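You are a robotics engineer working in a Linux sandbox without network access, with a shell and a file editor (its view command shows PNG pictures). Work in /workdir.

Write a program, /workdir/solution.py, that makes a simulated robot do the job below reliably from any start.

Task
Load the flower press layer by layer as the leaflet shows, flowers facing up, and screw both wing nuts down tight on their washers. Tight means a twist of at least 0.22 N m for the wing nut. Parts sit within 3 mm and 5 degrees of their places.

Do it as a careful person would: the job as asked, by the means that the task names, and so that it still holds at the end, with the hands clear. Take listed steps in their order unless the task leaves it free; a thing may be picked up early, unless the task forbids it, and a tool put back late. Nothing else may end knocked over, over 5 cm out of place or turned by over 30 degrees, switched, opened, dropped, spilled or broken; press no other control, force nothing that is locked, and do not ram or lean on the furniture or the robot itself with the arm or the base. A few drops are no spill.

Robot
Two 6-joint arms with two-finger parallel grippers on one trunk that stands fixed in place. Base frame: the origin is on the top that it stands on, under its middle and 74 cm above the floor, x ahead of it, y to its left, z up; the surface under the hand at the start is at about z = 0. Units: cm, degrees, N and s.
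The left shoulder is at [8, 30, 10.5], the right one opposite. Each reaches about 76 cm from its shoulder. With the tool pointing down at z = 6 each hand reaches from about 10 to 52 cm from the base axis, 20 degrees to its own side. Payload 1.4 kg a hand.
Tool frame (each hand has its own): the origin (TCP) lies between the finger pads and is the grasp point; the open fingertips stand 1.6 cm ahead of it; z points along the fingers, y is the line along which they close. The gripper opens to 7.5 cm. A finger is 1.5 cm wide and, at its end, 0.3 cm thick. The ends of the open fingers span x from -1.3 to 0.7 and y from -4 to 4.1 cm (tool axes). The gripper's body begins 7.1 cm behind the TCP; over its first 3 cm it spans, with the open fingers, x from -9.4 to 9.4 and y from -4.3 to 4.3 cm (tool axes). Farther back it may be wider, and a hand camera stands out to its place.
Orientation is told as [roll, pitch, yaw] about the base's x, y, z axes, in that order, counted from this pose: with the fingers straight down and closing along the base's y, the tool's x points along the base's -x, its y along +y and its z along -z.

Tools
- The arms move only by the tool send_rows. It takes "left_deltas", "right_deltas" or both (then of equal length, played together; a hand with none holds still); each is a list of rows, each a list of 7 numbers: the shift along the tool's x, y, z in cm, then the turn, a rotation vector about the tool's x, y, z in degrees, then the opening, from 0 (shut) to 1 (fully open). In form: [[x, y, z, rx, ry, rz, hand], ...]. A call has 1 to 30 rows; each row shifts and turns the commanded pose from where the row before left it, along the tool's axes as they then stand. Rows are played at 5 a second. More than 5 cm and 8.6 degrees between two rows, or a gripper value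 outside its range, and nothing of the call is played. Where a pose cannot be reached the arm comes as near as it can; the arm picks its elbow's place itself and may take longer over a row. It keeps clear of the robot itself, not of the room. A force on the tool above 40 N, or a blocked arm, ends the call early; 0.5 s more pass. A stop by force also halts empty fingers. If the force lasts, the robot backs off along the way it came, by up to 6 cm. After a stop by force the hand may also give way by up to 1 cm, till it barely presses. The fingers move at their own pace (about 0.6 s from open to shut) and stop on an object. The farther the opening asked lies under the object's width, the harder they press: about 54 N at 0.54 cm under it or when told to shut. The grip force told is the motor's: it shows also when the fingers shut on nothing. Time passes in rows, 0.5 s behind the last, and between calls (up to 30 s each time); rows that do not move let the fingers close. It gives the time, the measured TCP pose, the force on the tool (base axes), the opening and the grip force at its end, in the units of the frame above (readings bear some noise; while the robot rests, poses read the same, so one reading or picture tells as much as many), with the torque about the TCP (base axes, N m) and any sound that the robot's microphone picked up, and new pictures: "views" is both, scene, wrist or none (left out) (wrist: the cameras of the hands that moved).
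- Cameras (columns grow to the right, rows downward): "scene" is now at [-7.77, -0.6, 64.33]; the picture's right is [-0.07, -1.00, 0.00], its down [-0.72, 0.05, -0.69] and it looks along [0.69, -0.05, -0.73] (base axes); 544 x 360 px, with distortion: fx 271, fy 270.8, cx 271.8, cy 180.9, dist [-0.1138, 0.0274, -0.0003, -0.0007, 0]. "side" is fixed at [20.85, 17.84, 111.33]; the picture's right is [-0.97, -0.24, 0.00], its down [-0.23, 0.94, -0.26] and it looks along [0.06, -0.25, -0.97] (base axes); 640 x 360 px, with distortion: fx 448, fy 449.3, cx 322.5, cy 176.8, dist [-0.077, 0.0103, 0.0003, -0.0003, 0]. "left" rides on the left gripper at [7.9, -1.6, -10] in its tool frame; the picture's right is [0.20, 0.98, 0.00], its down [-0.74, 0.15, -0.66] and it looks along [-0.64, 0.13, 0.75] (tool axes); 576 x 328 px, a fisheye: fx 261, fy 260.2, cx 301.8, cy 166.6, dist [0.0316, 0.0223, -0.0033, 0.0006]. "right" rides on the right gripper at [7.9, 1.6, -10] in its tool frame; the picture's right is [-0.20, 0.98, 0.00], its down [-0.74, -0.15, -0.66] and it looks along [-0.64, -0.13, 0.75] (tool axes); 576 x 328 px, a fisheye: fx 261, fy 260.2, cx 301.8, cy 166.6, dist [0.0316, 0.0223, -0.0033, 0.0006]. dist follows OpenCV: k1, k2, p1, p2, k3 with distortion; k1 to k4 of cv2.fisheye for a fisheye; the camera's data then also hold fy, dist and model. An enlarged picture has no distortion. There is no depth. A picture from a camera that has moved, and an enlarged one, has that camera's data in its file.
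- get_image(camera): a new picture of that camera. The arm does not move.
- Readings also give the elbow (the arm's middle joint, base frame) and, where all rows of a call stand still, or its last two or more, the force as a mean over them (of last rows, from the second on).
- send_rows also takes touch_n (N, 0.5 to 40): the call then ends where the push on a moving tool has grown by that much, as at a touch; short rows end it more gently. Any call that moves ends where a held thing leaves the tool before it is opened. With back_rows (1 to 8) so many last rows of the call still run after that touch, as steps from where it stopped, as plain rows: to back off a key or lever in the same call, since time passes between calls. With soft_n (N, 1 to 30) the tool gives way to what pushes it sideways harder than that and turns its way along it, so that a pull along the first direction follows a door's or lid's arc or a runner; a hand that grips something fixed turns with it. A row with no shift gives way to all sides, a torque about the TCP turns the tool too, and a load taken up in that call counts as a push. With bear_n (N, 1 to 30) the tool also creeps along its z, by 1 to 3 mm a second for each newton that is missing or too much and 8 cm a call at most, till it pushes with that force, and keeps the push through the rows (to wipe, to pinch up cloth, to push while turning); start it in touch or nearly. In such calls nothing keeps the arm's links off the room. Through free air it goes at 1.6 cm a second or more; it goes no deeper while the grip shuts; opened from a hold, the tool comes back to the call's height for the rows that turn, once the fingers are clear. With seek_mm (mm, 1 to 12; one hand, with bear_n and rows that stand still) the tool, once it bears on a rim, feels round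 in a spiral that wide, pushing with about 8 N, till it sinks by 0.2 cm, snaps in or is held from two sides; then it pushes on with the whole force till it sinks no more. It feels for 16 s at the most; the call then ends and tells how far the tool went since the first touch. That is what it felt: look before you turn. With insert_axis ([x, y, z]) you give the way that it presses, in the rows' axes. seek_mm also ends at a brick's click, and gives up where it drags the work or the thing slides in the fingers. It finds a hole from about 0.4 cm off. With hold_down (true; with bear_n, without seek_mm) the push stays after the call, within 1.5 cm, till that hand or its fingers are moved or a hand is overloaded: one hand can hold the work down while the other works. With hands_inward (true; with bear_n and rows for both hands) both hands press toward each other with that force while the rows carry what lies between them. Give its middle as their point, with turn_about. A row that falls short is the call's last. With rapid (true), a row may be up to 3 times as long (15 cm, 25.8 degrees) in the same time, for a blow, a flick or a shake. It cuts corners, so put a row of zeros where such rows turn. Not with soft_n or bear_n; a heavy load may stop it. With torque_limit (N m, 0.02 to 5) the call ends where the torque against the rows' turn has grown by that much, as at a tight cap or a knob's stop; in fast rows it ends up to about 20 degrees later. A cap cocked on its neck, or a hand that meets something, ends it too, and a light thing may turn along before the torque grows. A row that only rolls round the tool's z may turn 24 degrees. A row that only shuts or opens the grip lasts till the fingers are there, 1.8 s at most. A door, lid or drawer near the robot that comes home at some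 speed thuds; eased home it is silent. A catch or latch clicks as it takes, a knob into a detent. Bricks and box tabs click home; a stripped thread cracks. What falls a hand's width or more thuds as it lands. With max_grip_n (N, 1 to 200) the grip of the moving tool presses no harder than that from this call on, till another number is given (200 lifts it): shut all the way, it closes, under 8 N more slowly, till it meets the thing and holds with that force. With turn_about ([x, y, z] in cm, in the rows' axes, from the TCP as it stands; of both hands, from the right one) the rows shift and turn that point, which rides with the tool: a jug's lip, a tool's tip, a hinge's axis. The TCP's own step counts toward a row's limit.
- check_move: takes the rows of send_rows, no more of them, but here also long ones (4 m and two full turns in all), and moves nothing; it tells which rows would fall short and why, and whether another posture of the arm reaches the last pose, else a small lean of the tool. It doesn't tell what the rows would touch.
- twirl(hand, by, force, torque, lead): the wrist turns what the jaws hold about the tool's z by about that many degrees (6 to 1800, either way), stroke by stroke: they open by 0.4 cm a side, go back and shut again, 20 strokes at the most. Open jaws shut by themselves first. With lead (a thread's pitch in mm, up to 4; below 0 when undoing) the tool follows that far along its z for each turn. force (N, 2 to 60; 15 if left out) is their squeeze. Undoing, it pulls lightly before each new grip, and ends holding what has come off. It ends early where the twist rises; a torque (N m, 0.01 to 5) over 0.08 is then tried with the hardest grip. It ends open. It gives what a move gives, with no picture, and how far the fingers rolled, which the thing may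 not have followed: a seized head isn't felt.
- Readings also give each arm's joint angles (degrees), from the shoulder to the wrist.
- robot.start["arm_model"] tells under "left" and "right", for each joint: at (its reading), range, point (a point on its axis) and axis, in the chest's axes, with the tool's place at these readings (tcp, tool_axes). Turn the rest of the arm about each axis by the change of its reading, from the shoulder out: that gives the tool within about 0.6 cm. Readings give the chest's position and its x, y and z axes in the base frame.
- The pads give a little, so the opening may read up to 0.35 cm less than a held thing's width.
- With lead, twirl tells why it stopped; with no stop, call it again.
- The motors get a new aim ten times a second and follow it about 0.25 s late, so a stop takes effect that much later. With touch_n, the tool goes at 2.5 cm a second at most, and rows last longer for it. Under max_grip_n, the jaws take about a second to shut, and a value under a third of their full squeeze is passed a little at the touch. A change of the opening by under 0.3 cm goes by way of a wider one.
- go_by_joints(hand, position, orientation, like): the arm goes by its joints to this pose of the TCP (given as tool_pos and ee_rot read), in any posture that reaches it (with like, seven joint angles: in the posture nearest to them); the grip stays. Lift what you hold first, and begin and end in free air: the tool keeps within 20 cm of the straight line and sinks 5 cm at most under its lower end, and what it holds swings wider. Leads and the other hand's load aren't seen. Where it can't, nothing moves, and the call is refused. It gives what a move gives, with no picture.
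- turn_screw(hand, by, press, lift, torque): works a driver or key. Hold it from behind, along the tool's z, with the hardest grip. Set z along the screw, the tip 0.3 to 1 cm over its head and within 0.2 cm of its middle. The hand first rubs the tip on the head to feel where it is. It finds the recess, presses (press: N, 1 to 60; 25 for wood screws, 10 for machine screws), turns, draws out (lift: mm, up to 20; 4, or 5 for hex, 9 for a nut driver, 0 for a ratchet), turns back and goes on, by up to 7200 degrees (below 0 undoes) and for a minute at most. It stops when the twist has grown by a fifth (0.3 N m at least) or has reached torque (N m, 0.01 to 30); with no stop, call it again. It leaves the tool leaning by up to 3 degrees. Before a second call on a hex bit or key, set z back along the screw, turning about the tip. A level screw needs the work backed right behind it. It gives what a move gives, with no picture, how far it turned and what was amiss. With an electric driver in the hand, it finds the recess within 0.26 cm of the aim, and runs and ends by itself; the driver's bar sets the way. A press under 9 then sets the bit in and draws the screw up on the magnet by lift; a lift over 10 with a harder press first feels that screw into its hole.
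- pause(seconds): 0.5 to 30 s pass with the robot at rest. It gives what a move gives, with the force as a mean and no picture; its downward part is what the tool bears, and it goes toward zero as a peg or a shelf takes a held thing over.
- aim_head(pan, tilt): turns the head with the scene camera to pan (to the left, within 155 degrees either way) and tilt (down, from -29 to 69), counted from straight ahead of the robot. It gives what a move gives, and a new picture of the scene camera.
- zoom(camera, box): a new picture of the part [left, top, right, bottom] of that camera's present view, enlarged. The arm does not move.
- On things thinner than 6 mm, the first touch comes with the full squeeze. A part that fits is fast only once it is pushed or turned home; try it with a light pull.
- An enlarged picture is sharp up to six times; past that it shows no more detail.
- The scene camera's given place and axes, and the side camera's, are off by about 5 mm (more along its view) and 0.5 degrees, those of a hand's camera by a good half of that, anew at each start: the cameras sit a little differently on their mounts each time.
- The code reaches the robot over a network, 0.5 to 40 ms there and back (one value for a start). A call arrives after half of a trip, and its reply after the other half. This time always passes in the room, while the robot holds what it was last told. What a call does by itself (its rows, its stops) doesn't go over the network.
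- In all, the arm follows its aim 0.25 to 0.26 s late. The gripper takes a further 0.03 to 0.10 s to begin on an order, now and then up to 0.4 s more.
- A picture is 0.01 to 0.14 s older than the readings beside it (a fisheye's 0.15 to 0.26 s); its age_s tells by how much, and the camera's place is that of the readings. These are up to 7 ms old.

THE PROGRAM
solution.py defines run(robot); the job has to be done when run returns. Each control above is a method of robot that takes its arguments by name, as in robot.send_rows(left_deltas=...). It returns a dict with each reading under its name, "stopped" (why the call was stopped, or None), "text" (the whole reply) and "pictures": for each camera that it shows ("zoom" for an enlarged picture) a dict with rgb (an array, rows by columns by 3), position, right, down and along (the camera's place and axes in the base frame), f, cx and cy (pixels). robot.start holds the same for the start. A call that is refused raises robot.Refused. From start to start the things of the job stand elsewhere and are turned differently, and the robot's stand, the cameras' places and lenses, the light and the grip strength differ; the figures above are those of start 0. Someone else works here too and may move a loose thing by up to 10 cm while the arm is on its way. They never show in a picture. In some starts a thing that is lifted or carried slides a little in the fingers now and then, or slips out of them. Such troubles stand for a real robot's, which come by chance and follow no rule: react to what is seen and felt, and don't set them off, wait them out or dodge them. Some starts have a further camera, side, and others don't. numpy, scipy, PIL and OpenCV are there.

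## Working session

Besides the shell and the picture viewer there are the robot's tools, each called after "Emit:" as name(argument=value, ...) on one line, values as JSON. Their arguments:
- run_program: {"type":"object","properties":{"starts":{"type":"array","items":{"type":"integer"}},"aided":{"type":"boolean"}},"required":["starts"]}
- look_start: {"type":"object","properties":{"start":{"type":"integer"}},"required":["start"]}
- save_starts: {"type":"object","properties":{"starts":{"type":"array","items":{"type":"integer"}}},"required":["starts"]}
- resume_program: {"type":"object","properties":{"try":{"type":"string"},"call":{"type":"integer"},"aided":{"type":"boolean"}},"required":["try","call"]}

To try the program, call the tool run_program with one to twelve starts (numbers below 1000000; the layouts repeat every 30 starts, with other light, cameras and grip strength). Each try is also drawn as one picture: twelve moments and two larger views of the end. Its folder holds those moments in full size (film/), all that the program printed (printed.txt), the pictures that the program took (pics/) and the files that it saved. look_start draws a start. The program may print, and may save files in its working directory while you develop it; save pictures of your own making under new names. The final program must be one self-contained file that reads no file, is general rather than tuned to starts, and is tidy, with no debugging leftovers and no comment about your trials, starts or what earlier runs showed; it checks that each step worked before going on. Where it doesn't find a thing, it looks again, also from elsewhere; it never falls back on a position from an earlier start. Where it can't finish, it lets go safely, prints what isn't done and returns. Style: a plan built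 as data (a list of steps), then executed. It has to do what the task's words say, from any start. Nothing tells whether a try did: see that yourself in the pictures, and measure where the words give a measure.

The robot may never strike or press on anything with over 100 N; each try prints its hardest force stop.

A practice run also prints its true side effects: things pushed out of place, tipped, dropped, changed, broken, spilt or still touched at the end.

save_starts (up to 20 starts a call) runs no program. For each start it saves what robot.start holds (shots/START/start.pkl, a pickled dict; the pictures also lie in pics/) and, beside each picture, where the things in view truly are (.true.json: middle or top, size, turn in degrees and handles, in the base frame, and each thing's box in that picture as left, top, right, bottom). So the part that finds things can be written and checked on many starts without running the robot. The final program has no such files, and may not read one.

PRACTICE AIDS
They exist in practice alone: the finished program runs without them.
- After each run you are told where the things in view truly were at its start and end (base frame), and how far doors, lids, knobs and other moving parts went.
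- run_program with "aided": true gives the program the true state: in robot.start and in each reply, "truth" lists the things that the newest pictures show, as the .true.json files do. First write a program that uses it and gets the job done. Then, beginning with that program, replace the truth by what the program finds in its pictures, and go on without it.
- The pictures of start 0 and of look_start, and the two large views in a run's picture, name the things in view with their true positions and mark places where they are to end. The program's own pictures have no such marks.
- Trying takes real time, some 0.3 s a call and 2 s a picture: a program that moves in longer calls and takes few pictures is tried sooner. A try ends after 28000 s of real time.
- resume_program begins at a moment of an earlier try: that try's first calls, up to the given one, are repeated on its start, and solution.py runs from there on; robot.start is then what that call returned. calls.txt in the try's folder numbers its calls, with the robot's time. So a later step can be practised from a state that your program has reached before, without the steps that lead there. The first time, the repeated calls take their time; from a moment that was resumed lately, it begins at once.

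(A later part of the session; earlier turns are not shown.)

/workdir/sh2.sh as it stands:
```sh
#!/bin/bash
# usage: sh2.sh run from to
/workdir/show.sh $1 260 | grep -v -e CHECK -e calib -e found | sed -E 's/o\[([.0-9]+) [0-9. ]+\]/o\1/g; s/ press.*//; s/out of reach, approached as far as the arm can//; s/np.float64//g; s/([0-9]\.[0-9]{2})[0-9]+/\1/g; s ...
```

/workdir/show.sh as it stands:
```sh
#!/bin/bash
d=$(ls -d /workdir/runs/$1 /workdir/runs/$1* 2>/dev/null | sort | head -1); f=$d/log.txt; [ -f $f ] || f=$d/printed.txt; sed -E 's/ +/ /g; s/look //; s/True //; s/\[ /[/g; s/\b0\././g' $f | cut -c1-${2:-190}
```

```bash
cd /workdir && cat src/h_job.py
```

```text
# ---------------------------------------------------------------- the job

TIGHT = 0.5
TRIES = 7


def flat_holds(part):
    """Ways to hold a strip or a washer; the cost tells how much worse than the best each is."""
    level, width = part.world, 2 * HALF_WIDTH
    if part.kind == "washer":
        level, width = pose(level[:3, 3], turn(np.degrees(np.cross(Z, level[:3, 2])))), 2 * WASHER_RADIUS
        ways = [(yaw, 0, 0, 0) for yaw in range(-165, 181, 15)]
    else:
        ways = [(yaw, lean, np.sign(-yaw) * offset, abs(lean - 20) / 10 + abs(offset - 2.5) / 2)
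                for yaw in (-90, 90) for lean in (20, 10, 0) for offset in (2.5, 1, -1, 4)]
    deepest = {"washer": 0.35, "plate": 0.0}.get(part.kind, 0.55)
    for (yaw, lean, offset, cost), depth in itertools.product(ways, (deepest, 0.2, -0.08)):
        tip = Fingers.TIP * np.cos(np.radians(lean)) + 0.7 * np.sin(np.radians(lean))
        yield Hold(cost + 6 * abs(deepest - depth), level @ hand_pose([0, offset, tip - depth], yaw, lean), width)


def nut_holds(nut, contacts, depth, lean_most):
    """Ways to hold a nut between two of its points, so deep in the fingers as the table and the board allow."""
    contacts = carry(nut.world, contacts)
    span, width = unit(contacts[1] - contacts[0]), length(contacts[1] - contacts[0])
    floor, roll = carry(nut.world, nut.shape.corners)[:, 2].min(), np.degrees(np.arcsin(span[2]))
    tips = np.vstack([Fingers(gap).hulls()[i] for gap in (width - 0.2, width + 1.1) for i in (0, 2)])
    shares = [0] if abs(roll) < 6 else [share for share in (0, 0.5, 1) if abs(roll * share) < 40 and abs(roll * (1 - share)) < 20]
    for share, flip, lean in itertools.product(shares, (0, 180), range(-lean_most, lean_most + 1, 5)):
        centred = pose(contacts.mean(0), turn(Z * (heading(span) - 90)) @ turn(X * share * roll)) @ hand_pose([0, 0, 0], flip, lean)
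        for across, short in ((0, 0), (0.3, 0), (-0.3, 0), (0.6, 0), (0, depth - 0.3)):
            tool = centred @ pose([across, 0, depth - short - Fingers.TIP])
            x, y, z = carry(tool, tips).T
            tool = shifted(tool, Z * max(0, (np.maximum(floor, BOARD_TOP * (outside_board(x, y) < 0)) + 0.1 - z).max()))
            x, _, z = carry(inverse(tool), contacts).T
            on_pad = np.min([Fingers.TIP - z, 0.62 - x, 0.78 * (x + 0.7) + 0.63 * (Fingers.TIP - z)]) + 0.15
            if on_pad > 0.12:
                yield Hold(1 / min(on_pad, 0.7) + abs(across) + short + ((1 - share) * roll / 14) ** 2, tool, width)


def outermost(nut):
    """Pairs of a nut's points that upright fingers would meet about opposite each other, however it lies."""
    corners = carry(nut.world, nut.shape.corners)
    for yaw in range(0, 180, 10):
        way = turn(Z * yaw)[0]
        ends = [(corners @ way).argmin(), (corners @ way).argmax()]
        if unit(corners[ends[1]] - corners[ends[0]]) @ way > 0.96:
            yield nut.shape.corners[ends]


def askew(nut, tool):
    """The angle between the nut's axis and the hand's."""
    return 180 - slope(inverse(tool) @ nut.world)


class Job(Handling):
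    """Carries out the steps of a plan."""

    def __init__(self, robot, plan):
        super().__init__(robot, [step.kind for step in plan if step.action != "tighten"])
        self.remaining = list(plan)

    def execute(self):
        self.prepare()
        while self.remaining:
            self.attempt(self.remaining[0])
            self.remaining.pop(0)

    def attempt(self, step):
        for tried in range(TRIES):
            try:
                if tried:
                    self.recover()
                self.grasp = None
                return getattr(self, step.action)(step)
            except (Trouble, self.robot.Refused) as trouble:
                print(f"{step.action} {step.kind}: {trouble}")
        raise Trouble(f"gave up after {TRIES} tries")

    def recover(self):
        """Empties the hands and forgets where the loose parts lie."""
        self.failed += [self.grasp] if self.grasp else []
        for arm in self.arms:
            self.give_back(arm)
        self.loose = []

    def stand_clear(self):
        for arm in self.arms:
            try:
                self.give_back(arm)
                self.park(arm)
            except (Trouble, self.robot.Refused) as trouble:
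                print(f"The {arm.side} hand could not be parked: {trouble}")

    # ---- putting parts on the bolts

    def seat_of(self, step, part_axes):
        """The seat's pose, turned about the bolt no more than need be."""
        yaw = heading(part_axes[:, 0])
        return self.bolts.world @ pose(step.seat, turn(Z * (yaw if step.kind in SMALL else 180 * round(yaw / 180))))

    def off_seat(self, frame, step):
        """How far a part's middle, or a hand, is beside the step's seat."""
        return length((frame.place - carry(self.bolts.world, step.seat))[:2])

    def off_bolts(self, part):
        """How far the part's worse hole is from a bolt's axis, and how far above the bolt's top."""
        holes = carry(inverse(self.bolts.world), holes_of(part))
        return np.hypot(holes[:, 0], np.abs(holes[:, 1]) - BOLT_Y).max(), holes[:, 2].max() - BOLT_TOP

    def on_bolt(self, nut):
        return self.off_bolts(nut)[0] < 0.4 and slope(nut.world) < 12

    def look_again(self, part, step):
        """Looks from close by at a part that seems to be at its seat already. Returns whether it was seen."""
        if self.off_seat(part, step) > 1.2:
            return False
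        arm = self.turner(step)
        self.calibrate(arm)
        self.travel(arm, hand_pose([0, step.seat[1], BOLT_TOP + 4.5], -60 * arm.sign, 10))
        return self.look_at(arm, part, True)

    def placing(self, arm, step, in_hand, z, yaw=None):
        """The tool's pose that holds a part over its seat with the underside at a height."""
        if step.kind in SMALL:
            if yaw is None:
                yaw = arm.bearing(step.seat) + 90 if step.kind == "nut" else 45 * arm.sign
            axes = turn(Z * (yaw - heading(in_hand[1, :3]) + 90))
        else:
            axes = turn(Z * (0 if in_hand[0, 1] * arm.sign > 0 else 180))
        return at_height(self.seat_of(step, axes), z) @ inverse(in_hand)

    def line_up(self, arm, part, step):
        for height in (1.5, 0.45, 0.45, 0.45):
            self.go(arm, self.placing(arm, step, part.local, BOLT_TOP + height), 0.08 if height < 1 else 0.4)
            self.look_in_hand(arm, part)
            if height < 1 and self.off_bolts(part)[0] < (0.06 if part.kind in SMALL else 0.1):
                return

    def thread(self, arm, part, step, depth, enough):
        """Lowers a part's holes by some depth over the tops of the bolts, until they have sunk enough."""
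        for _ in range(5):
            self.line_up(arm, part, step)
            arm.move(self.placing(arm, step, part.local, BOLT_TOP - depth), pace=0.2, free=False)
            self.look_in_hand(arm, part)
            aside, above = self.off_bolts(part)
            if aside < 0.3 and above < -enough:
                return
            arm.move(shifted(arm.tool.local, Z * 1.5), pace=0.5)
        raise Trouble(f"the {part.kind} does not go over the bolt")

    def accept(self, part, step):
        """Takes a part as fitted if it has been seen in its place."""
        above = np.abs(holes_of(part)[:, 2] - step.seat[2]).max()
        if self.off_seat(part, step) > 0.28 or above > 0.22 or slope(part.world) > 7:
            return False
        self.loose.remove(part)
        self.wanted.remove(part.kind)
        self.fitted.append(part)
        part.local = at_height(pose(part.place, turn(Z * heading(part.world[:3, 0]))), step.seat[2])
        return True

    # ---- strips and washers

    def flat_options(self, part, step):
        for hold, arm in itertools.product(flat_holds(part), self.arms):
            there = self.placing(arm, step, inverse(hold.tool) @ part.world, BOLT_TOP + 1)
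            yield arm, hold._replace(cost=hold.cost + length(step_to(there, hold.tool)[3:]) / 30), there

    def lay(self, step):
        part = self.choose(step)
        if self.look_again(part, step) and self.accept(part, step):
            return
        arm = self.pick(part, lambda: self.flat_options(part, step))

        def lowest():
            tips = carry(inverse(part.local), Fingers(self.grasp.width).hulls()[0])[:, 2].min()
            return step.seat[2] + max(0, -tips) + 0.15

        depth = min(1.0, BOLT_TOP - lowest())
        self.thread(arm, part, step, depth, 0.35 * depth)
        arm.move(self.placing(arm, step, part.local, lowest()), pace=0.4, free=False)
        self.let_go(arm, part)
        arm.move(at_height(arm.tool.local, BOLT_TOP + 3.5), pace=1)
        part.local = self.seat_of(step, part.world[:3, :3])
        if not (self.look_at(arm, part, True) and self.accept(part, step)):
            raise Trouble(f"the {part.kind} does not lie in its place")

    # ---- standing a nut up

    def nut_options(self, nut, turner):
        """Best is a hold on the wing tips along the nut's axis by the arm that is to turn it; next, one to stand it up from."""
        if self.on_bolt(nut):
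            raise Trouble("the nut is on a bolt and must not be lifted")
        ways = [(WING_TIPS, WING_GRIP, 45, 0), (BOSS_SIDES, 0.45, 45, 0), (BOSS_ENDS, 0.45, 45, 9)]
        ways += [(contacts, WING_GRIP, 5, 7) for contacts in outermost(nut)]
        for contacts, depth, lean_most, extra in ways:
            for hold, arm in itertools.product(nut_holds(nut, contacts, depth, lean_most), self.arms):
                angle = askew(nut, hold.tool)
                if angle <= 12 and arm is turner and contacts is WING_TIPS:
                    cost = angle / 4
                else:
                    cost = 6 + extra + angle / 25 + np.clip(angle - 70, 0, 30) / 6 + (180 - slope(hold.tool)) / 30
                yield arm, hold._replace(cost=hold.cost + cost), hold.tool

    def plan_rest(self, arm, nut, turner):
        """A pose to let the nut go in: so that it stands up, or else so that it lies with its wings toward the arm."""
        stack = heights(np.zeros((1, 3)), [self.press] + self.fitted)[0]
        spots = [(x, y, BOARD_TOP) for x in (-7, -15.5) for y in (-13, -6, 0, 6, 13)] + [(0, y, stack) for y in (-3, -1.5, 0, 1.5, 3)]
        into_hand, options = inverse(nut.local), []
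        turns = [turn(unit(np.cross(Z, nut.local[2, :3])) * tilt) for tilt in (0, 8, 16, 24)] + [turn(Y * 116), turn(Y * -116)]
        turns += [(tool @ nut.local)[:3, :3] for tool in (self.grasp.tool, hand_pose([0, 0, 0], 0))]
        for spot, yaw, tilted in itertools.product(spots, range(0, 360, 15), turns):
            axes = turn(Z * yaw) @ tilted
            rest = pose(spot - Z * (nut.shape.corners @ axes[2]).min(), axes)
            lean, raised = 180 - slope(rest @ into_hand), spot[2] > BOARD_TOP
            cost = (lean / 35) ** 2 + max(0, length((spot - turner.shoulder)[:2]) - 35) / 3 + raised
            if slope(rest) < 45:
                cost += (slope(rest) / 13) ** 2
            else:
                cost += 20 + abs(wrapped(heading(-axes[:, 2]) - turner.bearing(spot))) / 10 + abs(spot[0] + 7) / 3
            if lean < (75 if raised else 55) and not (raised and slope(rest) > 45):
                options.append((cost, len(options), rest))
        for _, _, rest in sorted(options):
            tool = rest @ into_hand
            if arm.room_at(tool) > 2 and self.clearance(Thing("nut", nut.shape, shifted(rest, 0.7 * Z)), [nut]) > 0.6:
                if self.hand_clearance(shifted(tool, 0.4 * Z), self.grasp.width + 1.8, nut) > 0.25 and self.body_clearance(tool) > 0.8:
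                    if self.may_travel(arm, tool, 3.5):
                        return rest
        raise Trouble("there is no place to stand the nut up")

    def stand_up(self, arm, nut, turner):
        """Sets the held nut down so that the arm that is to turn it can take it along its axis."""
        self.travel(arm, shifted(arm.tool.local, 3 * Z))
        self.look_at(arm, nut, True)
        rest = self.plan_rest(arm, nut, turner)
        for height in (3, 0.8):
            self.go(arm, shifted(rest, Z * height) @ inverse(nut.local), 0.5 if height > 1 else 0.2)
            self.look_at(arm, nut, True)
        arm.move(shifted(rest, -0.2 * Z) @ inverse(nut.local), pace=0.3, free=False)
        self.let_go(arm, nut)
        arm.move(shifted(arm.tool.local, 4 * Z), pace=1)
        if slope(rest) < 45:
            foot = carry(rest, nut.shape.corners)[:, 2].min()
            nut.local = at_height(pose(rest[:3, 3], turn(Z * (heading(rest[:3, 1]) - 90))), foot)

    def fetch_nut(self, nut, turner):
        """Ends with the nut in the hand that is to turn it, held along its axis."""
        for _ in range(5):
            for arm in self.arms:
                self.park(arm)
            before = nut.local
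            seen = self.confirm_nut(nut, self.head)
            nut.local = nut.local if seen else before
            arm = self.pick(nut, lambda: self.nut_options(nut, turner), nut.middle if seen else None)
            if arm is turner and askew(nut, arm.tool.local) < 15 and self.grasp.width > 3.7:
                return
            self.stand_up(arm, nut, turner)
        raise Trouble("the nut does not stand up")

    # ---- turning a nut

    def turner(self, step):
        return min(self.arms, key=lambda arm: length(arm.shoulder - step.seat))

    def wrench(self, step, z, yaw):
        """The tool's pose on a nut whose underside is at a height on the step's bolt."""
        return self.bolts.world @ hand_pose([*step.seat[:2], z + WING_TIPS[0, 2] - WING_GRIP + Fingers.TIP], yaw)

    def take_wings(self, arm, nut, step, look):
        """Brings the open hand round a nut on its bolt, wound back as far as may be, and grips. Returns the hand's yaw."""
        def yaw():
            middle = arm.bearing(step.seat) + 20
            return middle + wrapped(heading(nut.world[:3, 0]) - middle, 180)

        def look_on_bolt():
            if not (self.look_at(arm, nut, True) and self.on_bolt(nut)):
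                raise Trouble("the nut does not sit on its bolt")

        arm.opening = (WING_SPAN + 1.6) / 7.5
        if arm.in_step and length(arm.tool.place - self.wrench(step, nut.place[2], 0)[:3, 3]) < 1:
            arm.move(self.wrench(step, nut.place[2], yaw()), pace=1.5)
            if look:
                look_on_bolt()
        else:
            self.calibrate(arm)
            self.travel(arm, self.wrench(step, nut.place[2] + 2.5, yaw()))
            look_on_bolt()
        for _ in range(2):
            if apart(arm.tool.local, self.wrench(step, nut.place[2], yaw())) > 0.9 or self.off_seat(arm.tool, step) > 0.2:
                self.go(arm, self.wrench(step, nut.place[2], yaw()), 0.15)
                look_on_bolt()
        start = heading(arm.tool.local[:3, 1]) - 90
        arm.grip(0, 200)
        if abs(arm.gap - WING_SPAN + 0.15) > 0.25:
            arm.grip(WING_SPAN + 1.6)
            raise Trouble("the fingers did not meet the nut's wings")
        return yaw() + wrapped(start - yaw())

    def screw_on(self, step):
        arm, nut = self.turner(step), self.choose(step)
        end = arm.bearing(step.seat) - 90
        if not (self.look_again(nut, step) and self.on_bolt(nut)):
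            self.fetch_nut(nut, arm)
            self.thread(arm, nut, step, 0.6, 0.07)
            arm.move(self.placing(arm, step, nut.local, BOLT_TOP - 0.7, end), pace=1.4, free=False, torque_limit=0.15)
            self.let_go(arm, nut)
            nut.local = at_height(self.seat_of(step, nut.world[:3, :3]), BOLT_TOP - 0.25)
        self.grasp, stops = None, 0
        for stroke in range(30):
            start = self.take_wings(arm, nut, step, stroke % 3 == 0)
            stopped = arm.move(self.wrench(step, nut.place[2] - 0.2, end), pace=1.5, free=False, torque_limit=0.15)["stopped"]
            yaw = end + wrapped(heading(arm.tool.local[:3, 1]) - 90 - end - 90) + 90
            nut.local = at_height(self.seat_of(step, turn(Z * yaw)), nut.place[2] - PITCH * (start - yaw) / 360)
            arm.grip(WING_SPAN + 1.6)
            if stopped:
                arm.move(shifted(arm.tool.local, 2.5 * Z), pace=1)
                if self.look_at(arm, nut, True) and self.accept(nut, step):
                    return
                if (stops := stops + 1) > 3:
                    break
        raise Trouble("the nut does not run down to its washer")

    def tighten(self, step):
        """Turns on in small steps until the wrist's torque, which includes its friction, is well above the twist asked."""
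        arm = self.turner(step)
        nut = min((part for part in self.fitted if part.kind == "nut"), key=lambda part: self.off_seat(part, step))
        end = arm.bearing(step.seat) - 112
        for _ in range(6):
            yaw, twists = self.take_wings(arm, nut, step, True), [0, 0]
            while yaw > end and min(twists[-2:]) < TIGHT and arm.gap > WING_SPAN - 0.4 and arm.in_step:
                yaw -= 3 if twists[-1] > 0.3 else 6
                twists.append(arm.move(self.wrench(step, nut.place[2], yaw), free=False)[arm.side + "_torque"][2])
            yaw = heading(arm.tool.local[:3, 1]) - 90
            arm.ease()
            arm.grip(WING_SPAN + 1.6)
            nut.local = pose(nut.local[:3, 3], turn(Z * yaw))
            if min(twists[-2:]) >= TIGHT:
                arm.move(at_height(arm.tool.local, TRAVEL_Z), pace=1)
                return
        raise Trouble("the nut does not get tight")


def run(robot):
    plan = make_plan()
    job = Job(robot, plan)
    try:
        job.execute()
    except (Trouble, robot.Refused) as trouble:
        print(f"Stopped: {trouble}. Not done:", ", ".join(f"{step.action} {step.kind}" for step in job.remaining))
    finally:
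        job.stand_clear()
```

```bash
cd /workdir && for s in 21 1 3 12 24 14; do echo "== $s"; ./sh2.sh 029_start$s | awk '/STEP tighten/{n++} n>=1' | grep -E "STEP|mv|grip" | sed -E 's/\[[-0-9. ]+\] (-?[0-9]+) F \[[-0-9. ]+\]/\1/; s/clock.*//' | awk '{printf "%s | ", $0} /STEP/{printf "\n"}' | sed -E 's/\[[0-9]+\] +//g; s/mv [lr] //g; s/ gap [0-9.]+//g' | cut -c1-900; echo; done
```

```text
== 21
STEP tighten nut  | 
grip (0, 200) 3.86 55.0 | 42 T .17 | 36 T .21 | 30 T .24 | 24 T .3 | 19 T .35 | 16 T .38 | 13 T .41 | 10 T .4 | 7 T .45 | 5 T .49 | 2 T .53 | -1 T .55 | grip (5.6,) 5.65 .0 | STEP tighten nut  | 
grip (0, 200) 3.86 55.4 | -253 T .2 | -259 T .29 | -265 T .29 | 89 T .34 | 87 T .38 | 84 T .38 | 81 T .44 | 78 T .45 | 76 T .5 | 73 T .54 | grip (5.6,) 5.65 .1 | STEP tighten nut  | 
grip (0, 200) 3.86 54.2 | -3 T .58 | -5 T .57 | grip (5.6,) 5.65 .1 | 

== 1
STEP tighten nut  | 
grip (0, 200) 3.85 58.9 | 41 T .17 | 35 T .19 | 29 T .26 | 24 T .27 | 18 T .34 | 15 T .33 | 12 T .42 | 9 T .42 | 7 T .47 | 5 T .44 | 2 T .49 | -1 T .51 | -4 T .53 | grip (5.6,) 5.62 .1 | STEP tighten nut  | 
grip (0, 200) 3.85 59.1 | -258 T .19 | -263 T .24 | -269 T .31 | 88 T .29 | 83 T .39 | 80 T .4 | 77 T .45 | 74 T .46 | 71 T .45 | 68 T .49 | 65 T .51 | 63 T .55 | grip (5.6,) 5.62 .0 | STEP tighten nut  | 
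grip (0, 200) 3.85 59.3 | -4 T .53 | -7 T .58 | grip (5.6,) 5.55 .1 | 

== 3
STEP tighten nut  | 
grip (0, 200) 3.86 58.8 | 43 T .18 | 37 T .16 | 31 T .26 | 26 T .29 | 20 T .32 | 17 T .37 | 14 T .39 | 12 T .48 | 9 T .45 | 6 T .44 | 3 T .54 | 0 T .55 | grip (5.6,) 5.57 .0 | STEP tighten nut  | 
grip (0, 200) 3.84 58.7 | -248 T .18 | -254 T .26 | -259 T .24 | -265 T .26 | 90 T .37 | 86 T .36 | 84 T .44 | 81 T .44 | 78 T .48 | 75 T .51 | 73 T .56 | grip (5.6,) 5.63 .0 | STEP tighten nut  | 
grip (0, 200) 3.84 59.2 | -2 T .53 | -5 T .62 | grip (5.6,) 5.63 .0 | 

== 12
STEP tighten nut  | 
grip (0, 200) 3.84 57.9 | 38 T .2 | 32 T .2 | 27 T .28 | 21 T .29 | 15 T .39 | 13 T .4 | 10 T .48 | 7 T .43 | 5 T .54 | 2 T .5 | grip (5.6,) 5.66 .1 | STEP tighten nut  | 
grip (0, 200) 3.84 57.8 | -255 T .25 | -261 T .28 | -267 T .32 | -269 T .35 | 87 T .35 | 85 T .38 | 82 T .42 | 79 T .46 | 76 T .49 | 73 T .5 | 71 T .52 | grip (5.6,) 5.63 .1 | STEP tighten nut  | 
grip (0, 200) 3.84 58.2 | 3 T .47 | 0 T .47 | -2 T .54 | -5 T .58 | grip (5.6,) 5.66 .0 | 

== 24
STEP tighten nut  | 
grip (0, 200) 3.84 58.3 | 41 T .19 | 35 T .24 | 30 T .28 | 24 T .28 | 18 T .34 | 15 T .41 | 12 T .41 | 9 T .4 | 7 T .5 | 4 T .49 | 2 T .49 | -1 T .6 | -4 T .54 | grip (5.6,) 5.65 .1 | STEP tighten nut  | 
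grip (0, 200) 3.84 57.8 | -257 T .21 | -263 T .28 | -269 T .31 | 88 T .35 | 85 T .39 | 83 T .41 | 80 T .41 | 77 T .47 | 74 T .46 | 71 T .5 | 69 T .47 | 66 T .54 | 63 T .62 | grip (5.6,) 5.65 .1 | STEP tighten nut  | 
grip (0, 200) 3.84 57.6 | -4 T .56 | -7 T .61 | grip (5.6,) 5.65 .1 | 

== 14
STEP tighten nut  | 
grip (0, 200) 3.86 52.1 | 25 T .27 | 19 T .37 | 16 T .39 | 13 T .44 | 11 T .39 | 8 T .42 | 5 T .49 | 2 T .5 | -1 T .51 | grip (5.6,) 5.64 .1 | STEP tighten nut  | 
grip (0, 200) 3.86 52.1 | -248 T .18 | -254 T .22 | -260 T .27 | -265 T .32 | -268 T .32 | 89 T .32 | 86 T .41 | 83 T .43 | 81 T .45 | 78 T .43 | 75 T .52 | 72 T .53 | grip (5.6,) 5.64 .1 | STEP tighten nut  | 
grip (0, 200) 3.86 52.4 | -2 T .52 | -5 T .54 | grip (5.6,) 5.55 .0 | 
```

```bash
cd /workdir && ls runs | tail -30; ./sh2.sh 029_start7 250 420 | cut -c1-200
```

```text
021_start19
021_start24
021_start7
022_start1
022_start11
022_start12
022_start13
022_start19
022_start20
022_start3
022_start7
023_start15
023_start2
024_start15
025_start15
026_start15
027_start15
028_start15
029_start0
029_start1
029_start12
029_start14
029_start19
029_start21
029_start24
029_start25
029_start3
029_start7
030_start25
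031_start7
[250] mv l [.05 7.11 9.92] 45 F [3.6 -1.2 2.4] T -.06 gap 2.1
[253] l washer o.94 p0.62 o.75 tool [-.01 .07 .01 -.31 .1 .01] part [.05 7.2 8.69] tilt 2.38 bolt [.15 .19] err [-.05 . .24]
[258] l washer o.9 p0.78 o.83 tool [.04 -.05 .01 .13 -.16 .04] part [.2 7.32 9.78] tilt 1.85 bolt [.26 1.28] err [-.01 .02 .03]
[265] l washer o.93 p0.7 o.79 tool [-.02 -.01 .03 .07 -.07 -.02] part [-.05 7.31 9.02] tilt .49 bolt [.01 .52] err [-.05 .01 .07]
[266] mv l [-.09 7.14 9.25] 45 F [2.6 -1.9 1.2] T .0 gap 2.1
[269] l washer o.9 p0.62 o.78 tool [. -.04 -.05 -.02 .13 .01] part [-.02 7.24 7.77] tilt .65 bolt [.07 -.73] err [-.02 -.06 .02]
[270] mv l [-.09 7.2 9.35] 45 F [-3.2 2.2 -1.9] T -.06 gap 2.1
[271] grip (3.69,) 3.7 .0
[275] l washer o.87 p0.76 o.83 tool [.07 -.04 .15 .02 -.3 .11] part [.02 7.3 7.36] tilt 1.5 bolt [.04 -1.14] err [.02 . .01]
[275] STEP lay washer clock 463.3 380.2
[277] grasp r [-10.98 -3.02 3.9] lean 0 j[42. 14. 109. 57. 90. 87.] w 2.19 gap 3.99 askew .0 t 577
[281] r washer o.91 p0.91 tool [.21 -.26 -.16 -.66 .25 .02] part [-11.06 -3.01 2.81] tilt .16 bolt err [-.06 -.01 .06]
[285] r washer o.81 p0.91 tool [.03 -.03 .03 -.13 .04 -.07] part [-11.07 -2.98 2.82] tilt .1 bolt err [-.07 .02 .07]
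[286] mv r [-11.03 -2.99 4.11] -45 F [-.1 .7 1.3] T -.03 gap 3.96
[287] grip (0, 30) 2.1 27.3
[292] r washer o.88 p0.85 o.88 tool [-.04 .05 .22 -.03 .16 -.06] part [.14 -7.39 9.86] tilt 1.55 bolt [.16 1.36] err [.04 -.08 .01]
[298] r washer o.87 p0.75 o.78 tool [.02 .02 .01 .07 .03 -.06] part [.02 -7.27 8.98] tilt .44 bolt [.02 .48] err [.02 -.07 .03]
[299] mv r [.11 -7.24 9.43] -45 F [1. .5 1.6] T -.03 gap 2.1
[302] r washer o.88 p0.8 o.78 tool [-.06 .04 .08 .07 -.08 .1] part [.12 -7.3 8.05] tilt 1.29 bolt [.11 -.45] err [.01 -.1 -.]
[303] mv r [.04 -7.17 9.24] -45 F [-.6 -.4 -.1] T -.06 gap 2.1
[304] grip (3.69,) 3.7 .1
[308] r washer o.87 p0.68 o.78 tool [.11 -.03 .02 .05 -.14 -.04] part [.1 -7.27 7.3] tilt 2.03 bolt [.1 -1.2] err [-. -.07 -.05]
[308] STEP screw_on nut clock 468.7 508.7
[311] grasp l [-13.64 8.36 4.05] lean 0 j[48. 17. 104. 59. 90. 31.] w 3.94 gap 5.74 askew .13 t 645
[315] l nut False o.9 m0.19 m0.44 tool [.12 .05 .02 -.19 -.22 .03] part [-13.65 8.36 1.8] tilt .13 bolt err [2.86 4.86 -.02]
[315] PRINT screw_on nut: the nut is not where it was
[324] grasp r [-24.59 -13.79 1.71] lean 5 j[51. -8. 138. 54. 87. 30.] w 3.94 gap 5.74 askew 121.54 t 665
[328] r nut o.8 m0.88 tool [-.1 .15 -.31 .38 -.24 .49] part [-23.65 -13.06 1.13] tilt 116.49 bolt err [-.34 .17 .05]
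[333] r nut o.84 m0.84 tool [-.02 .04 -.04 -.07 -.02 .04] part [-23.73 -13.01 1.15] tilt 116.65 bolt err [-.41 .21 .06]
[334] mv r [-24.95 -13.61 1.63] 24 F [2.2 .1 7.6] T -.1 gap 5.68
[335] grip (0, 30) 3.86 27.1
[339] r nut o.85 m0.83 o.86 tool [.01 -.05 .31 .16 -.14 .05] part [-23.56 -12.87 4.63] tilt 116.55 bolt [24.22 -3.87] err [-.35 .06 .45]
[340] rest [-7. 13. 2.92] 115.71 r [-8.08 13.8 3.39] lean 5 j[53. 50. 55. 75. 85. 89.]
[345] r nut o.47 o.61 m0.58 m0.62 o.59 tool [.92 -.4 .28 -.47 -1.44 -.22] part [-5.9 12.47 5.37] tilt 124.55 bolt [7.82 -3.13] err [.19 -.19 .46]
[348] STOPPED send_rows stopped in row 10 (right hand): the held thing left the tool; the commanded pose is now the measured one
[348] PRINT screw_on nut: the nut is no longer held as it was
[353] mv r [-25.11 -13.58 2.07] 24 F [-.3 1. 8.4] T .0 gap .0
[354] grip ((5.43),) 5.45 .0
[367] grasp l [-16.52 3.41 4.05] lean 0 j[58. 23. 96. 61. 90. 30.] w 3.94 gap 5.74 askew .09 t 752
[371] l nut o.78 m0.87 tool [-.05 .17 -.02 .14 -.12 -.01] part [-16.37 3.47 1.81] tilt .64 bolt err [.12 -.04 -.02]
[378] l nut o.84 m0.9 tool [.06 .02 -.02 .01 -.03 .07] part [-16.37 3.46 1.81] tilt .48 bolt err [.12 -.04 -.02]
[379] mv l [-16.1 3.27 4.32] -28 F [.3 .2 1.3] T .02 gap 5.7
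[380] mv l [-16.19 3.28 4.28] -28 F [1.5 -1.8 1.] T .01 gap 5.7
[381] grip (0, 30) 3.86 28.1
[386] l nut o.87 m0.74 o.7 tool [-.01 -.07 -.09 .14 .2 -.02] part [-.02 7.07 9.97] tilt .58 bolt [.29 1.47] err [-.02 -.02 .04]
[394] l nut o.86 m0.74 o.68 tool [.03 -.01 .03 .06 -.13 .13] part [.1 7.4 8.91] tilt .27 bolt [.11 .41] err [-. -.01 -.01]
[402] l nut o.82 m0.73 o.68 tool [-.01 -.01 -.01 -.05 -.03 -.09] part [.06 7.29 9.] tilt .09 bolt [.14 .5] err [-.04 -.01 -.02]
[409] l nut o.83 m0.73 o.69 tool [. -.01 . -.03 .03 .04] part [-.04 7.29 8.95] tilt .11 bolt [.08 .45] err [-.04 -.01 .02]
[410] mv l [.11 7.34 10.4] 52 F [2.8 -3.5 1.5] T .03 gap 3.86
[413] l nut o.83 m0.73 o.65 tool [.03 -.01 .03 .07 -.03 .08] part [.05 7.26 8.16] tilt .31 bolt [.15 -.34] err [-.05 -.04 .04]
[415] mv l [-.24 7.03 10.02] -128 F [4. -3.4 .8] T .01 gap 3.86
[416] grip ((5.43),) 5.47 .0
```

```bash
cd /workdir && cat solution.py | head -30; sed -n 340,372p runs/029_start7/calls.txt | cut -c1-220
```

```text
"""Loads the flower press as its leaflet shows and screws both wing nuts tight.

Lengths are in cm and angles in degrees. The working frame is the drawing board's: its origin is
on the table under the press, its y axis runs along the press. Poses are 4 x 4 matrices.
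"""
import collections
import functools
import heapq
import itertools

import cv2
import numpy as np
from scipy import ndimage, optimize, spatial

X, Y, Z = np.eye(3)
DOWN = np.diag([-1.0, 1.0, -1.0])


class Trouble(Exception):
    """A step did not work out."""


# ---------------------------------------------------------------- poses

def turn(vector):
    return cv2.Rodrigues(np.radians(np.asarray(vector, float)))[0]


def turn_of(matrix):
    sine = (matrix - matrix.T)[[2, 0, 1], [1, 2, 0]] / 2
340 554.3 s check_move
341 560.9 s send_rows
342 563.2 s send_rows
343 563.2 s get_image
344 564.2 s zoom
345 564.3 s zoom
346 567.1 s send_rows
347 569.5 s send_rows
348 572.0 s send_rows
349 573.5 s send_rows
350 576.3 s send_rows
351 577.0 s go_by_joints
352 582.8 s send_rows
353 585.3 s send_rows
354 587.7 s send_rows
355 590.4 s send_rows
356 595.2 s send_rows
357 595.2 s zoom
358 595.2 s zoom
359 595.4 s zoom
360 595.9 s zoom
361 601.2 s send_rows
362 601.2 s get_image
363 602.5 s zoom
364 603.0 s zoom
365 608.2 s send_rows
366 608.2 s zoom
367 608.8 s check_move
368 614.0 s send_rows
369 616.4 s send_rows
370 616.4 s get_image
371 616.6 s zoom
372 618.8 s send_rows
```

Emit:
resume_program(try="029_start7", call=350, aided=true)

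```text
start 7: the program crashed; ended at 576 s after 0 calls; force stops 0; side effects: press nut1 is still touched; picture: runs/032_start7/film.png
truly, at the start (base frame, cm): press card middle [30.7, 22.5, 2.8], turned -90.0 degrees; yellow flower sheet middle [38.9, -28.5, 2.8], turned -90.0 degrees; white blotter middle [38.9, 22.5, 2.8], turned -90.0 degrees; press card middle [22.5, -28.5, 2.8], turned -90.0 degrees; blue flower sheet middle [22.5, 22.5, 2.8], turned -90.0 degrees; white blotter middle [47.1, 22.5, 2.8], turned -90.0 degrees; press plate middle [30.7, -28.5, 3.2], turned -90.0 degrees; press washer middle [26.5, 0.0, 2.9], turned -90.0 degrees; press washer middle [26.5, -6.0, 2.9], turned -90.0 degrees; wing nut middle [23.9, 5.4, 2.9], turned 73.0 degrees; wing nut middle [13.3, -16.6, 0.6], turned 113.0 degrees; flower press leaflet middle [63.0, 27.0, 13.3], turned -90.0 degrees; yellow painting shirt middle [62.1, -18.9, 3.8], its own corners (two of the hem, then the upper outer ends) [[64.4, -15.9, 0.5], [63.4, -21.7, 0.5], [65.3, -28.4, 0.5], [57.8, -13.9, 0.5]], the middle of its top edge [61.7, -22.4, 6.4], 18% lying open; washing basket middle [62.7, -20.0, 3.0], turned -90.0 degrees; press base middle [37.5, -3.0, 5.1], turned -90.0 degrees; drawing board middle [34.5, -3.0, 1.5], turned -90.0 degrees
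truly, at the end (base frame, cm): press card middle [37.6, -2.9, 4.0], turned -90.0 degrees; yellow flower sheet middle [37.6, -2.9, 4.4], turned -90.0 degrees; white blotter middle [37.6, -2.9, 4.8], turned -90.0 degrees; press card middle [37.6, -3.0, 5.2], turned -90.0 degrees; blue flower sheet middle [37.5, -2.8, 5.6], turned -90.0 degrees; white blotter middle [37.6, -3.0, 5.9], turned -90.0 degrees; press plate middle [37.6, -3.0, 6.7], turned -90.0 degrees; press washer middle [37.6, 4.3, 7.5], turned -89.0 degrees; press washer middle [37.6, -10.2, 7.5], turned -90.0 degrees; wing nut middle [21.0, 0.5, 2.9], turned 62.0 degrees; wing nut middle [29.6, 10.4, 9.9], turned 53.0 degrees; drawing board middle [34.5, -3.0, 1.5], turned -90.0 degrees; press base middle [37.5, -2.9, 5.1], turned -90.0 degrees; flower press leaflet middle [63.0, 27.0, 13.3], turned -90.0 degrees; yellow painting shirt middle [62.1, -18.9, 3.8], its own corners (two of the hem, then the upper outer ends) [[64.4, -15.9, 0.5], [63.4, -21.7, 0.5], [65.3, -28.4, 0.5], [57.8, -13.9, 0.5]], the middle of its top edge [61.7, -22.4, 6.4], 18% lying open
clock: 576.3
left_tool_pos: [35.05, 32.68, 12.99]
left_ee_rot: [-0.5, -4.6, -2.5]
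left_ft_force: [-2.2, -1.0, -1.1]
left_mean force: [-1.58, -0.12, -0.79]
left_torque: [-0.02, -0.01, 0.02]
left_finger_gap: 5.7
left_gripper_force: 0.1
left_joint angles: [-4.8, 9.7, 0.0, 92.4, 73.5, 88.9, -7.3]
left_elbow: [12.38, 30.51, 36.5]
right_tool_pos: [29.43, 10.55, 11.51]
right_ee_rot: [5.0, 16.1, -35.9]
right_ft_force: [-3.9, -4.4, -2.3]
right_mean force: [-3.67, -3.52, -1.65]
right_torque: [-0.03, -0.03, 0.02]
right_finger_gap: 3.86
right_gripper_force: 26.7
right_joint angles: [49.0, 42.7, 0.0, 52.7, 80.9, 73.6, 86.2]
right_elbow: [18.99, -14.99, 29.9]
right joints allow a turn about the tool's z of: [30.0, -20.0]
chest position: [0.0, 0.01, 10.49]
chest axes: [[1.0, 0.0, 0.0], [0.0, 1.0, 0.0], [0.0, 0.0, 1.0]]
head pan, tilt: [-2.6, 56.4]
Traceback (most recent call last):
  File "solution.py", line 1934, in run
    print(robot.start['text'][:1500])
    ~~~~~^^^^^^^^^^^^^^^^^^^^^^^^^^^^
  File "solution.py", line 1854, in print
    def print(*a): _print(*a,flush=True); say('PRINT',*a)
                                          ~~~^^^^^^^^^^^^
  File "solution.py", line 1853, in say
    def say(*a): _print(f'[{ROB.n}]',*[round(float(x),2) if isinstance(x,(float,np.floating)) else x for x in a],flush=True,file=LOG)
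                            ^^^^^
AttributeError: 'NoneType' object has no attribute 'n'
```

```bash
cd /workdir/runs/029_start7 && ls o03[3-9]* o04[0-2]* ; ls pics | sed -n '1,400p' | awk -F_ '$1>=343 && $1<=366' | grep png; python3 - <<'E'
import cv2,glob,numpy as np
fs=['o0345_nut.jpg']+sorted(glob.glob('o036*find.jpg'))[:1]
ims=[cv2.imread(f) for f in fs]
ims=[cv2.resize(i,(1500,int(i.shape[0]*1500/i.shape[1]))) for i in ims]
cv2.imwrite('/workdir/tmp/v.jpg',np.vstack(ims))
E
```

```text
o0333_nut.jpg
o0339_nut.jpg
o0345_nut.jpg
o0360_find.jpg
o0364_find.jpg
o0367_cal.jpg
o0371_nut.jpg
o0378_nut.jpg
o0386_nut.jpg
o0394_nut.jpg
o0402_nut.jpg
o0409_nut.jpg
o0413_nut.jpg
o0421_nut.jpg
o0428_find.jpg
343_zoom.png
347_right.png
348_zoom.png
349_zoom.png
351_zoom.png
355_left.png
356_zoom.png
361_zoom.png
362_zoom.png
363_zoom.png
364_zoom.png
365_zoom.png
```

View /workdir/tmp/v.jpg

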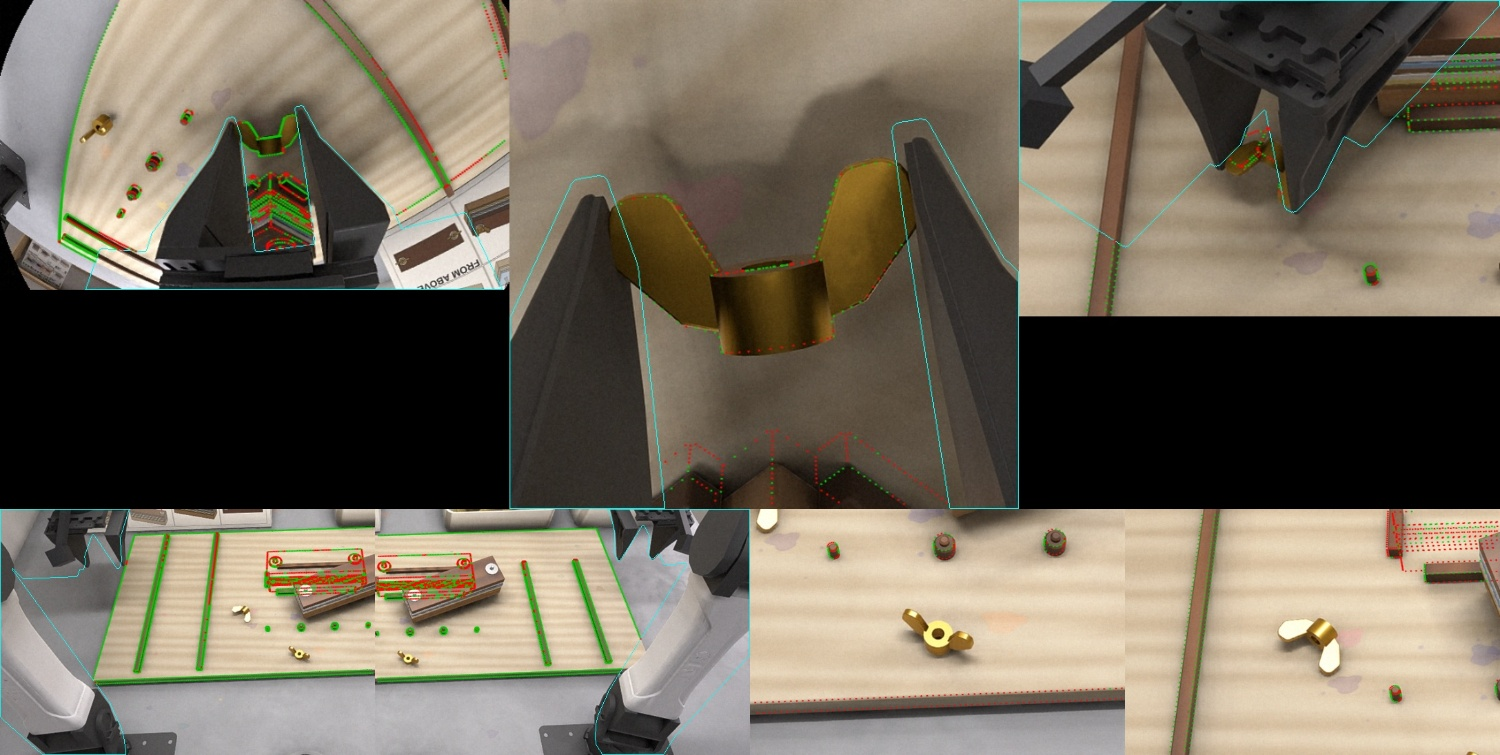

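```bash
cd /workdir && cat tmp/lib.py | head -40; grep -h "STOPPED" runs/*/log.txt | sed -E 's/^\[[0-9]+\] //; s/row [0-9]+/row N/; s/[0-9.]+/N/g' | cut -c1-130 | sort | uniq -c | sort -rn | head; grep -l "left the tool" runs/*/log.txt; cat runs/029_start7/pics/364_zoom.json; for r in 029_start7 029_start14 023_start15; do echo == $r; grep found runs/$r/log.txt | cut -c1-250; ls runs/$r/cp*.pkl | xargs -n1 basename | tr '\n' ' '; done
```

```text
import pickle,json,glob,time,sys
for f in sorted(glob.glob('/workdir/src/*.py')): exec(compile(open(f).read(),f,'exec'))
np.set_printoptions(precision=2,suppress=True,linewidth=200)
def rpy(r,p,y): return turn(Z*y)@turn(Y*p)@turn(X*r)@DOWN
def overlay(view,things,others=(),sc=2,gamma=1,mask=True):
    im=cv2.resize((255*(view.image/255)**gamma).astype(np.uint8),None,fx=sc,fy=sc,interpolation=cv2.INTER_CUBIC)
    if mask:
        cs,_=cv2.findContours(cv2.resize(view.mask,None,fx=sc,fy=sc,interpolation=cv2.INTER_NEAREST),cv2.RETR_LIST,cv2.CHAIN_APPROX_SIMPLE); cv2.drawContours(im,cs,-1,(0,255,255),1)
    for t in traces_of([view],things,others):
        t.snap(2); good=(np.abs(t.misses())<1)&(t.trust>0)
        for u,g in zip((t.at+.5)*sc-.5,good): cv2.circle(im,(int(u[0]*16),int(u[1]*16)),14,(0,200,0) if g else (255,0,0),-1,cv2.LINE_AA,4)
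    return im
def sheet(ims,cols,out='/workdir/tmp/a.png'):
    h=max(i.shape[0] for i in ims); w=max(i.shape[1] for i in ims); M=np.zeros(((len(ims)+cols-1)//cols*h,cols*w,3),np.uint8)
    for k,i in enumerate(ims): M[k//cols*h:k//cols*h+i.shape[0],k%cols*w:k%cols*w+i.shape[1]]=i
    cv2.imwrite(out,M[...,::-1])
     10 STOPPED send_rows stopped in row N (left hand): the torque grew by the amount asked; the commanded pose is now the measured one
      6 STOPPED send_rows stopped in row N (right hand): the torque grew by the amount asked; the commanded pose is now the measured one
      4 STOPPED send_rows stopped in row N (left hand): the held thing left the tool; the commanded pose is now the measured one
      2 STOPPED send_rows stopped in row N (right hand): the held thing left the tool; the commanded pose is now the measured one
runs/026_start15/log.txt
runs/027_start15/log.txt
runs/029_start3/log.txt
runs/029_start7/log.txt
runs/031_start7/log.txt
{"position": [-8.75, -0.33, 62.99], "right": [-0.0453, -0.999, 0.0], "down": [-0.832, 0.0377, -0.5535], "along": [0.5529, -0.0251, -0.8329], "f": 1844.0, "cx": 336.3, "cy": -59.8, "age_s": 0.042}== 029_start7
[10] found p0.72 p0.67 p0.81 p0.68 p0.68 p0.85 p0.67 p1.0 p1.0 m0.91 m0.87 blot[ 9.63 25.53  2.6 ]0 blot[ 1.4  25.52  2.6 ]0 blue[-15.    25.51   2.6 ]0 card[-6.78 25.52  2.6 ]0 card[-15.   -25.52   2.6 ]0 plat[ -6.81 -25.51   2.6 ]0 yell[  1.39 -25.
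[322] found m0.85 m0.48 nut[-23.35 -13.26   1.17]116
[360] found m0.43 m0.42
[364] found o[  0.63 785.39] o[  0.62 786.46] m0.83 m0.42 nut[-16.46   3.41   1.81]1
[428] found m0.8 m0.45 nut[-3.67  6.79  6.59]3
[441] found m0.78 m0.6 nut[-3.85  6.85  6.71]6 nut[-7.98 12.95  3.8 ]145
[454] found m0.82 m0.41 nut[-3.69  6.8   6.61]4
[467] found m0.82 m0.47 nut[-3.7   6.8   6.61]3
cp10.pkl cp106.pkl cp131.pkl cp157.pkl cp185.pkl cp211.pkl cp275.pkl cp308.pkl cp44.pkl cp78.pkl == 029_start14
[10] found p0.83 p0.69 p0.86 p0.67 p0.86 p0.94 p0.68 p1.0 p1.0 m0.62 m0.49 blot[ 9.64 25.53  2.6 ]0 blot[ 1.41 25.52  2.6 ]0 blue[-15.    25.51   2.6 ]0 card[-6.78 25.53  2.6 ]0 card[-15.01 -25.52   2.63]0 plat[ -6.81 -25.51   2.6 ]0 yell[  1.41 -25.
[402] found m0.61 nut[-1.12  6.58  9.14]80
[414] found m0.61 nut[-1.13  6.58  9.14]80
[429] found m0.61 m0.05 m0.11 m0.02
[432] found o[  0.79 664.37] m0.76 nut[-23.98  -5.86   0.  ]0
cp10.pkl cp118.pkl cp145.pkl cp169.pkl cp196.pkl cp229.pkl cp268.pkl cp37.pkl cp396.pkl cp638.pkl cp66.pkl cp663.pkl cp689.pkl cp92.pkl == 023_start15
[10] found p0.8 p0.92 p0.95 p0.8 p0.82 p0.87 p0.68 p0.98 p0.33 p0.41 p0.99 m[0.81 0.89] m[0.27 0.92] blot[ 1.39 25.51  2.6 ]0 blot[ 9.62 25.53  2.6 ]0 blue[-15.02  25.51   2.6 ]0 card[-6.81 25.48  2.65]1 card[-14.99 -25.48   2.6 ]0 plat[ -6.82 -25.45
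[163] found p0.97 p0.74 p0.84 p0.94 p0.98 m[0.81 0.86] m[0.01 0.45] m[0.25 0.91] blot[ 9.64 25.54  2.6 ]0 blue[0.08 0.17 5.37]0 plat[ -6.82 -25.45   2.6 ]0 wash[-10.98  -2.99   2.7 ]0 wash[-10.98   3.01   2.7 ]0 nut[-22.48   9.01   0.01]1
[243] found p1.0 p0.97 m[0.8  0.86] m[0.03 0.62] m[0.27 0.93] wash[-10.98  -2.99   2.7 ]0 wash[-10.98   3.     2.7 ]0 nut[-22.48   9.01   0.01]1
[520] found m[0.85 0.94] m[0.8  0.93] nut[-6.94  0.05  1.81]1 nut[-7.59 -0.04  2.81]1
[533] found m[0.86 0.95] m[0.79 0.93] nut[-6.94  0.05  1.81]1 nut[-7.58 -0.04  2.81]1
[548] found m[0.86 0.94] m[0.02 0.61] m[0.26 0.8 ] m[0.72 0.75] nut[-6.93  0.05  1.81]1 nut[-7.59  0.06  2.87]6
[561] found m[0.85 0.94] m[0.85 0.92] nut[-6.93  0.05  1.81]1 nut[-7.58 -0.05  2.81]1
[574] found m[0.85 0.96] m[0.79 0.93] nut[-6.93  0.06  1.81]1 nut[-7.62 -0.03  2.86]2
[589] found m[0.85 0.94] m[0.85 0.63] nut[-6.93  0.06  1.81]1 nut[-7.76 -0.36  2.96]14
cp10.pkl cp103.pkl cp129.pkl cp166.pkl cp192.pkl cp218.pkl cp281.pkl cp337.pkl cp39.pkl cp73.pkl 
```

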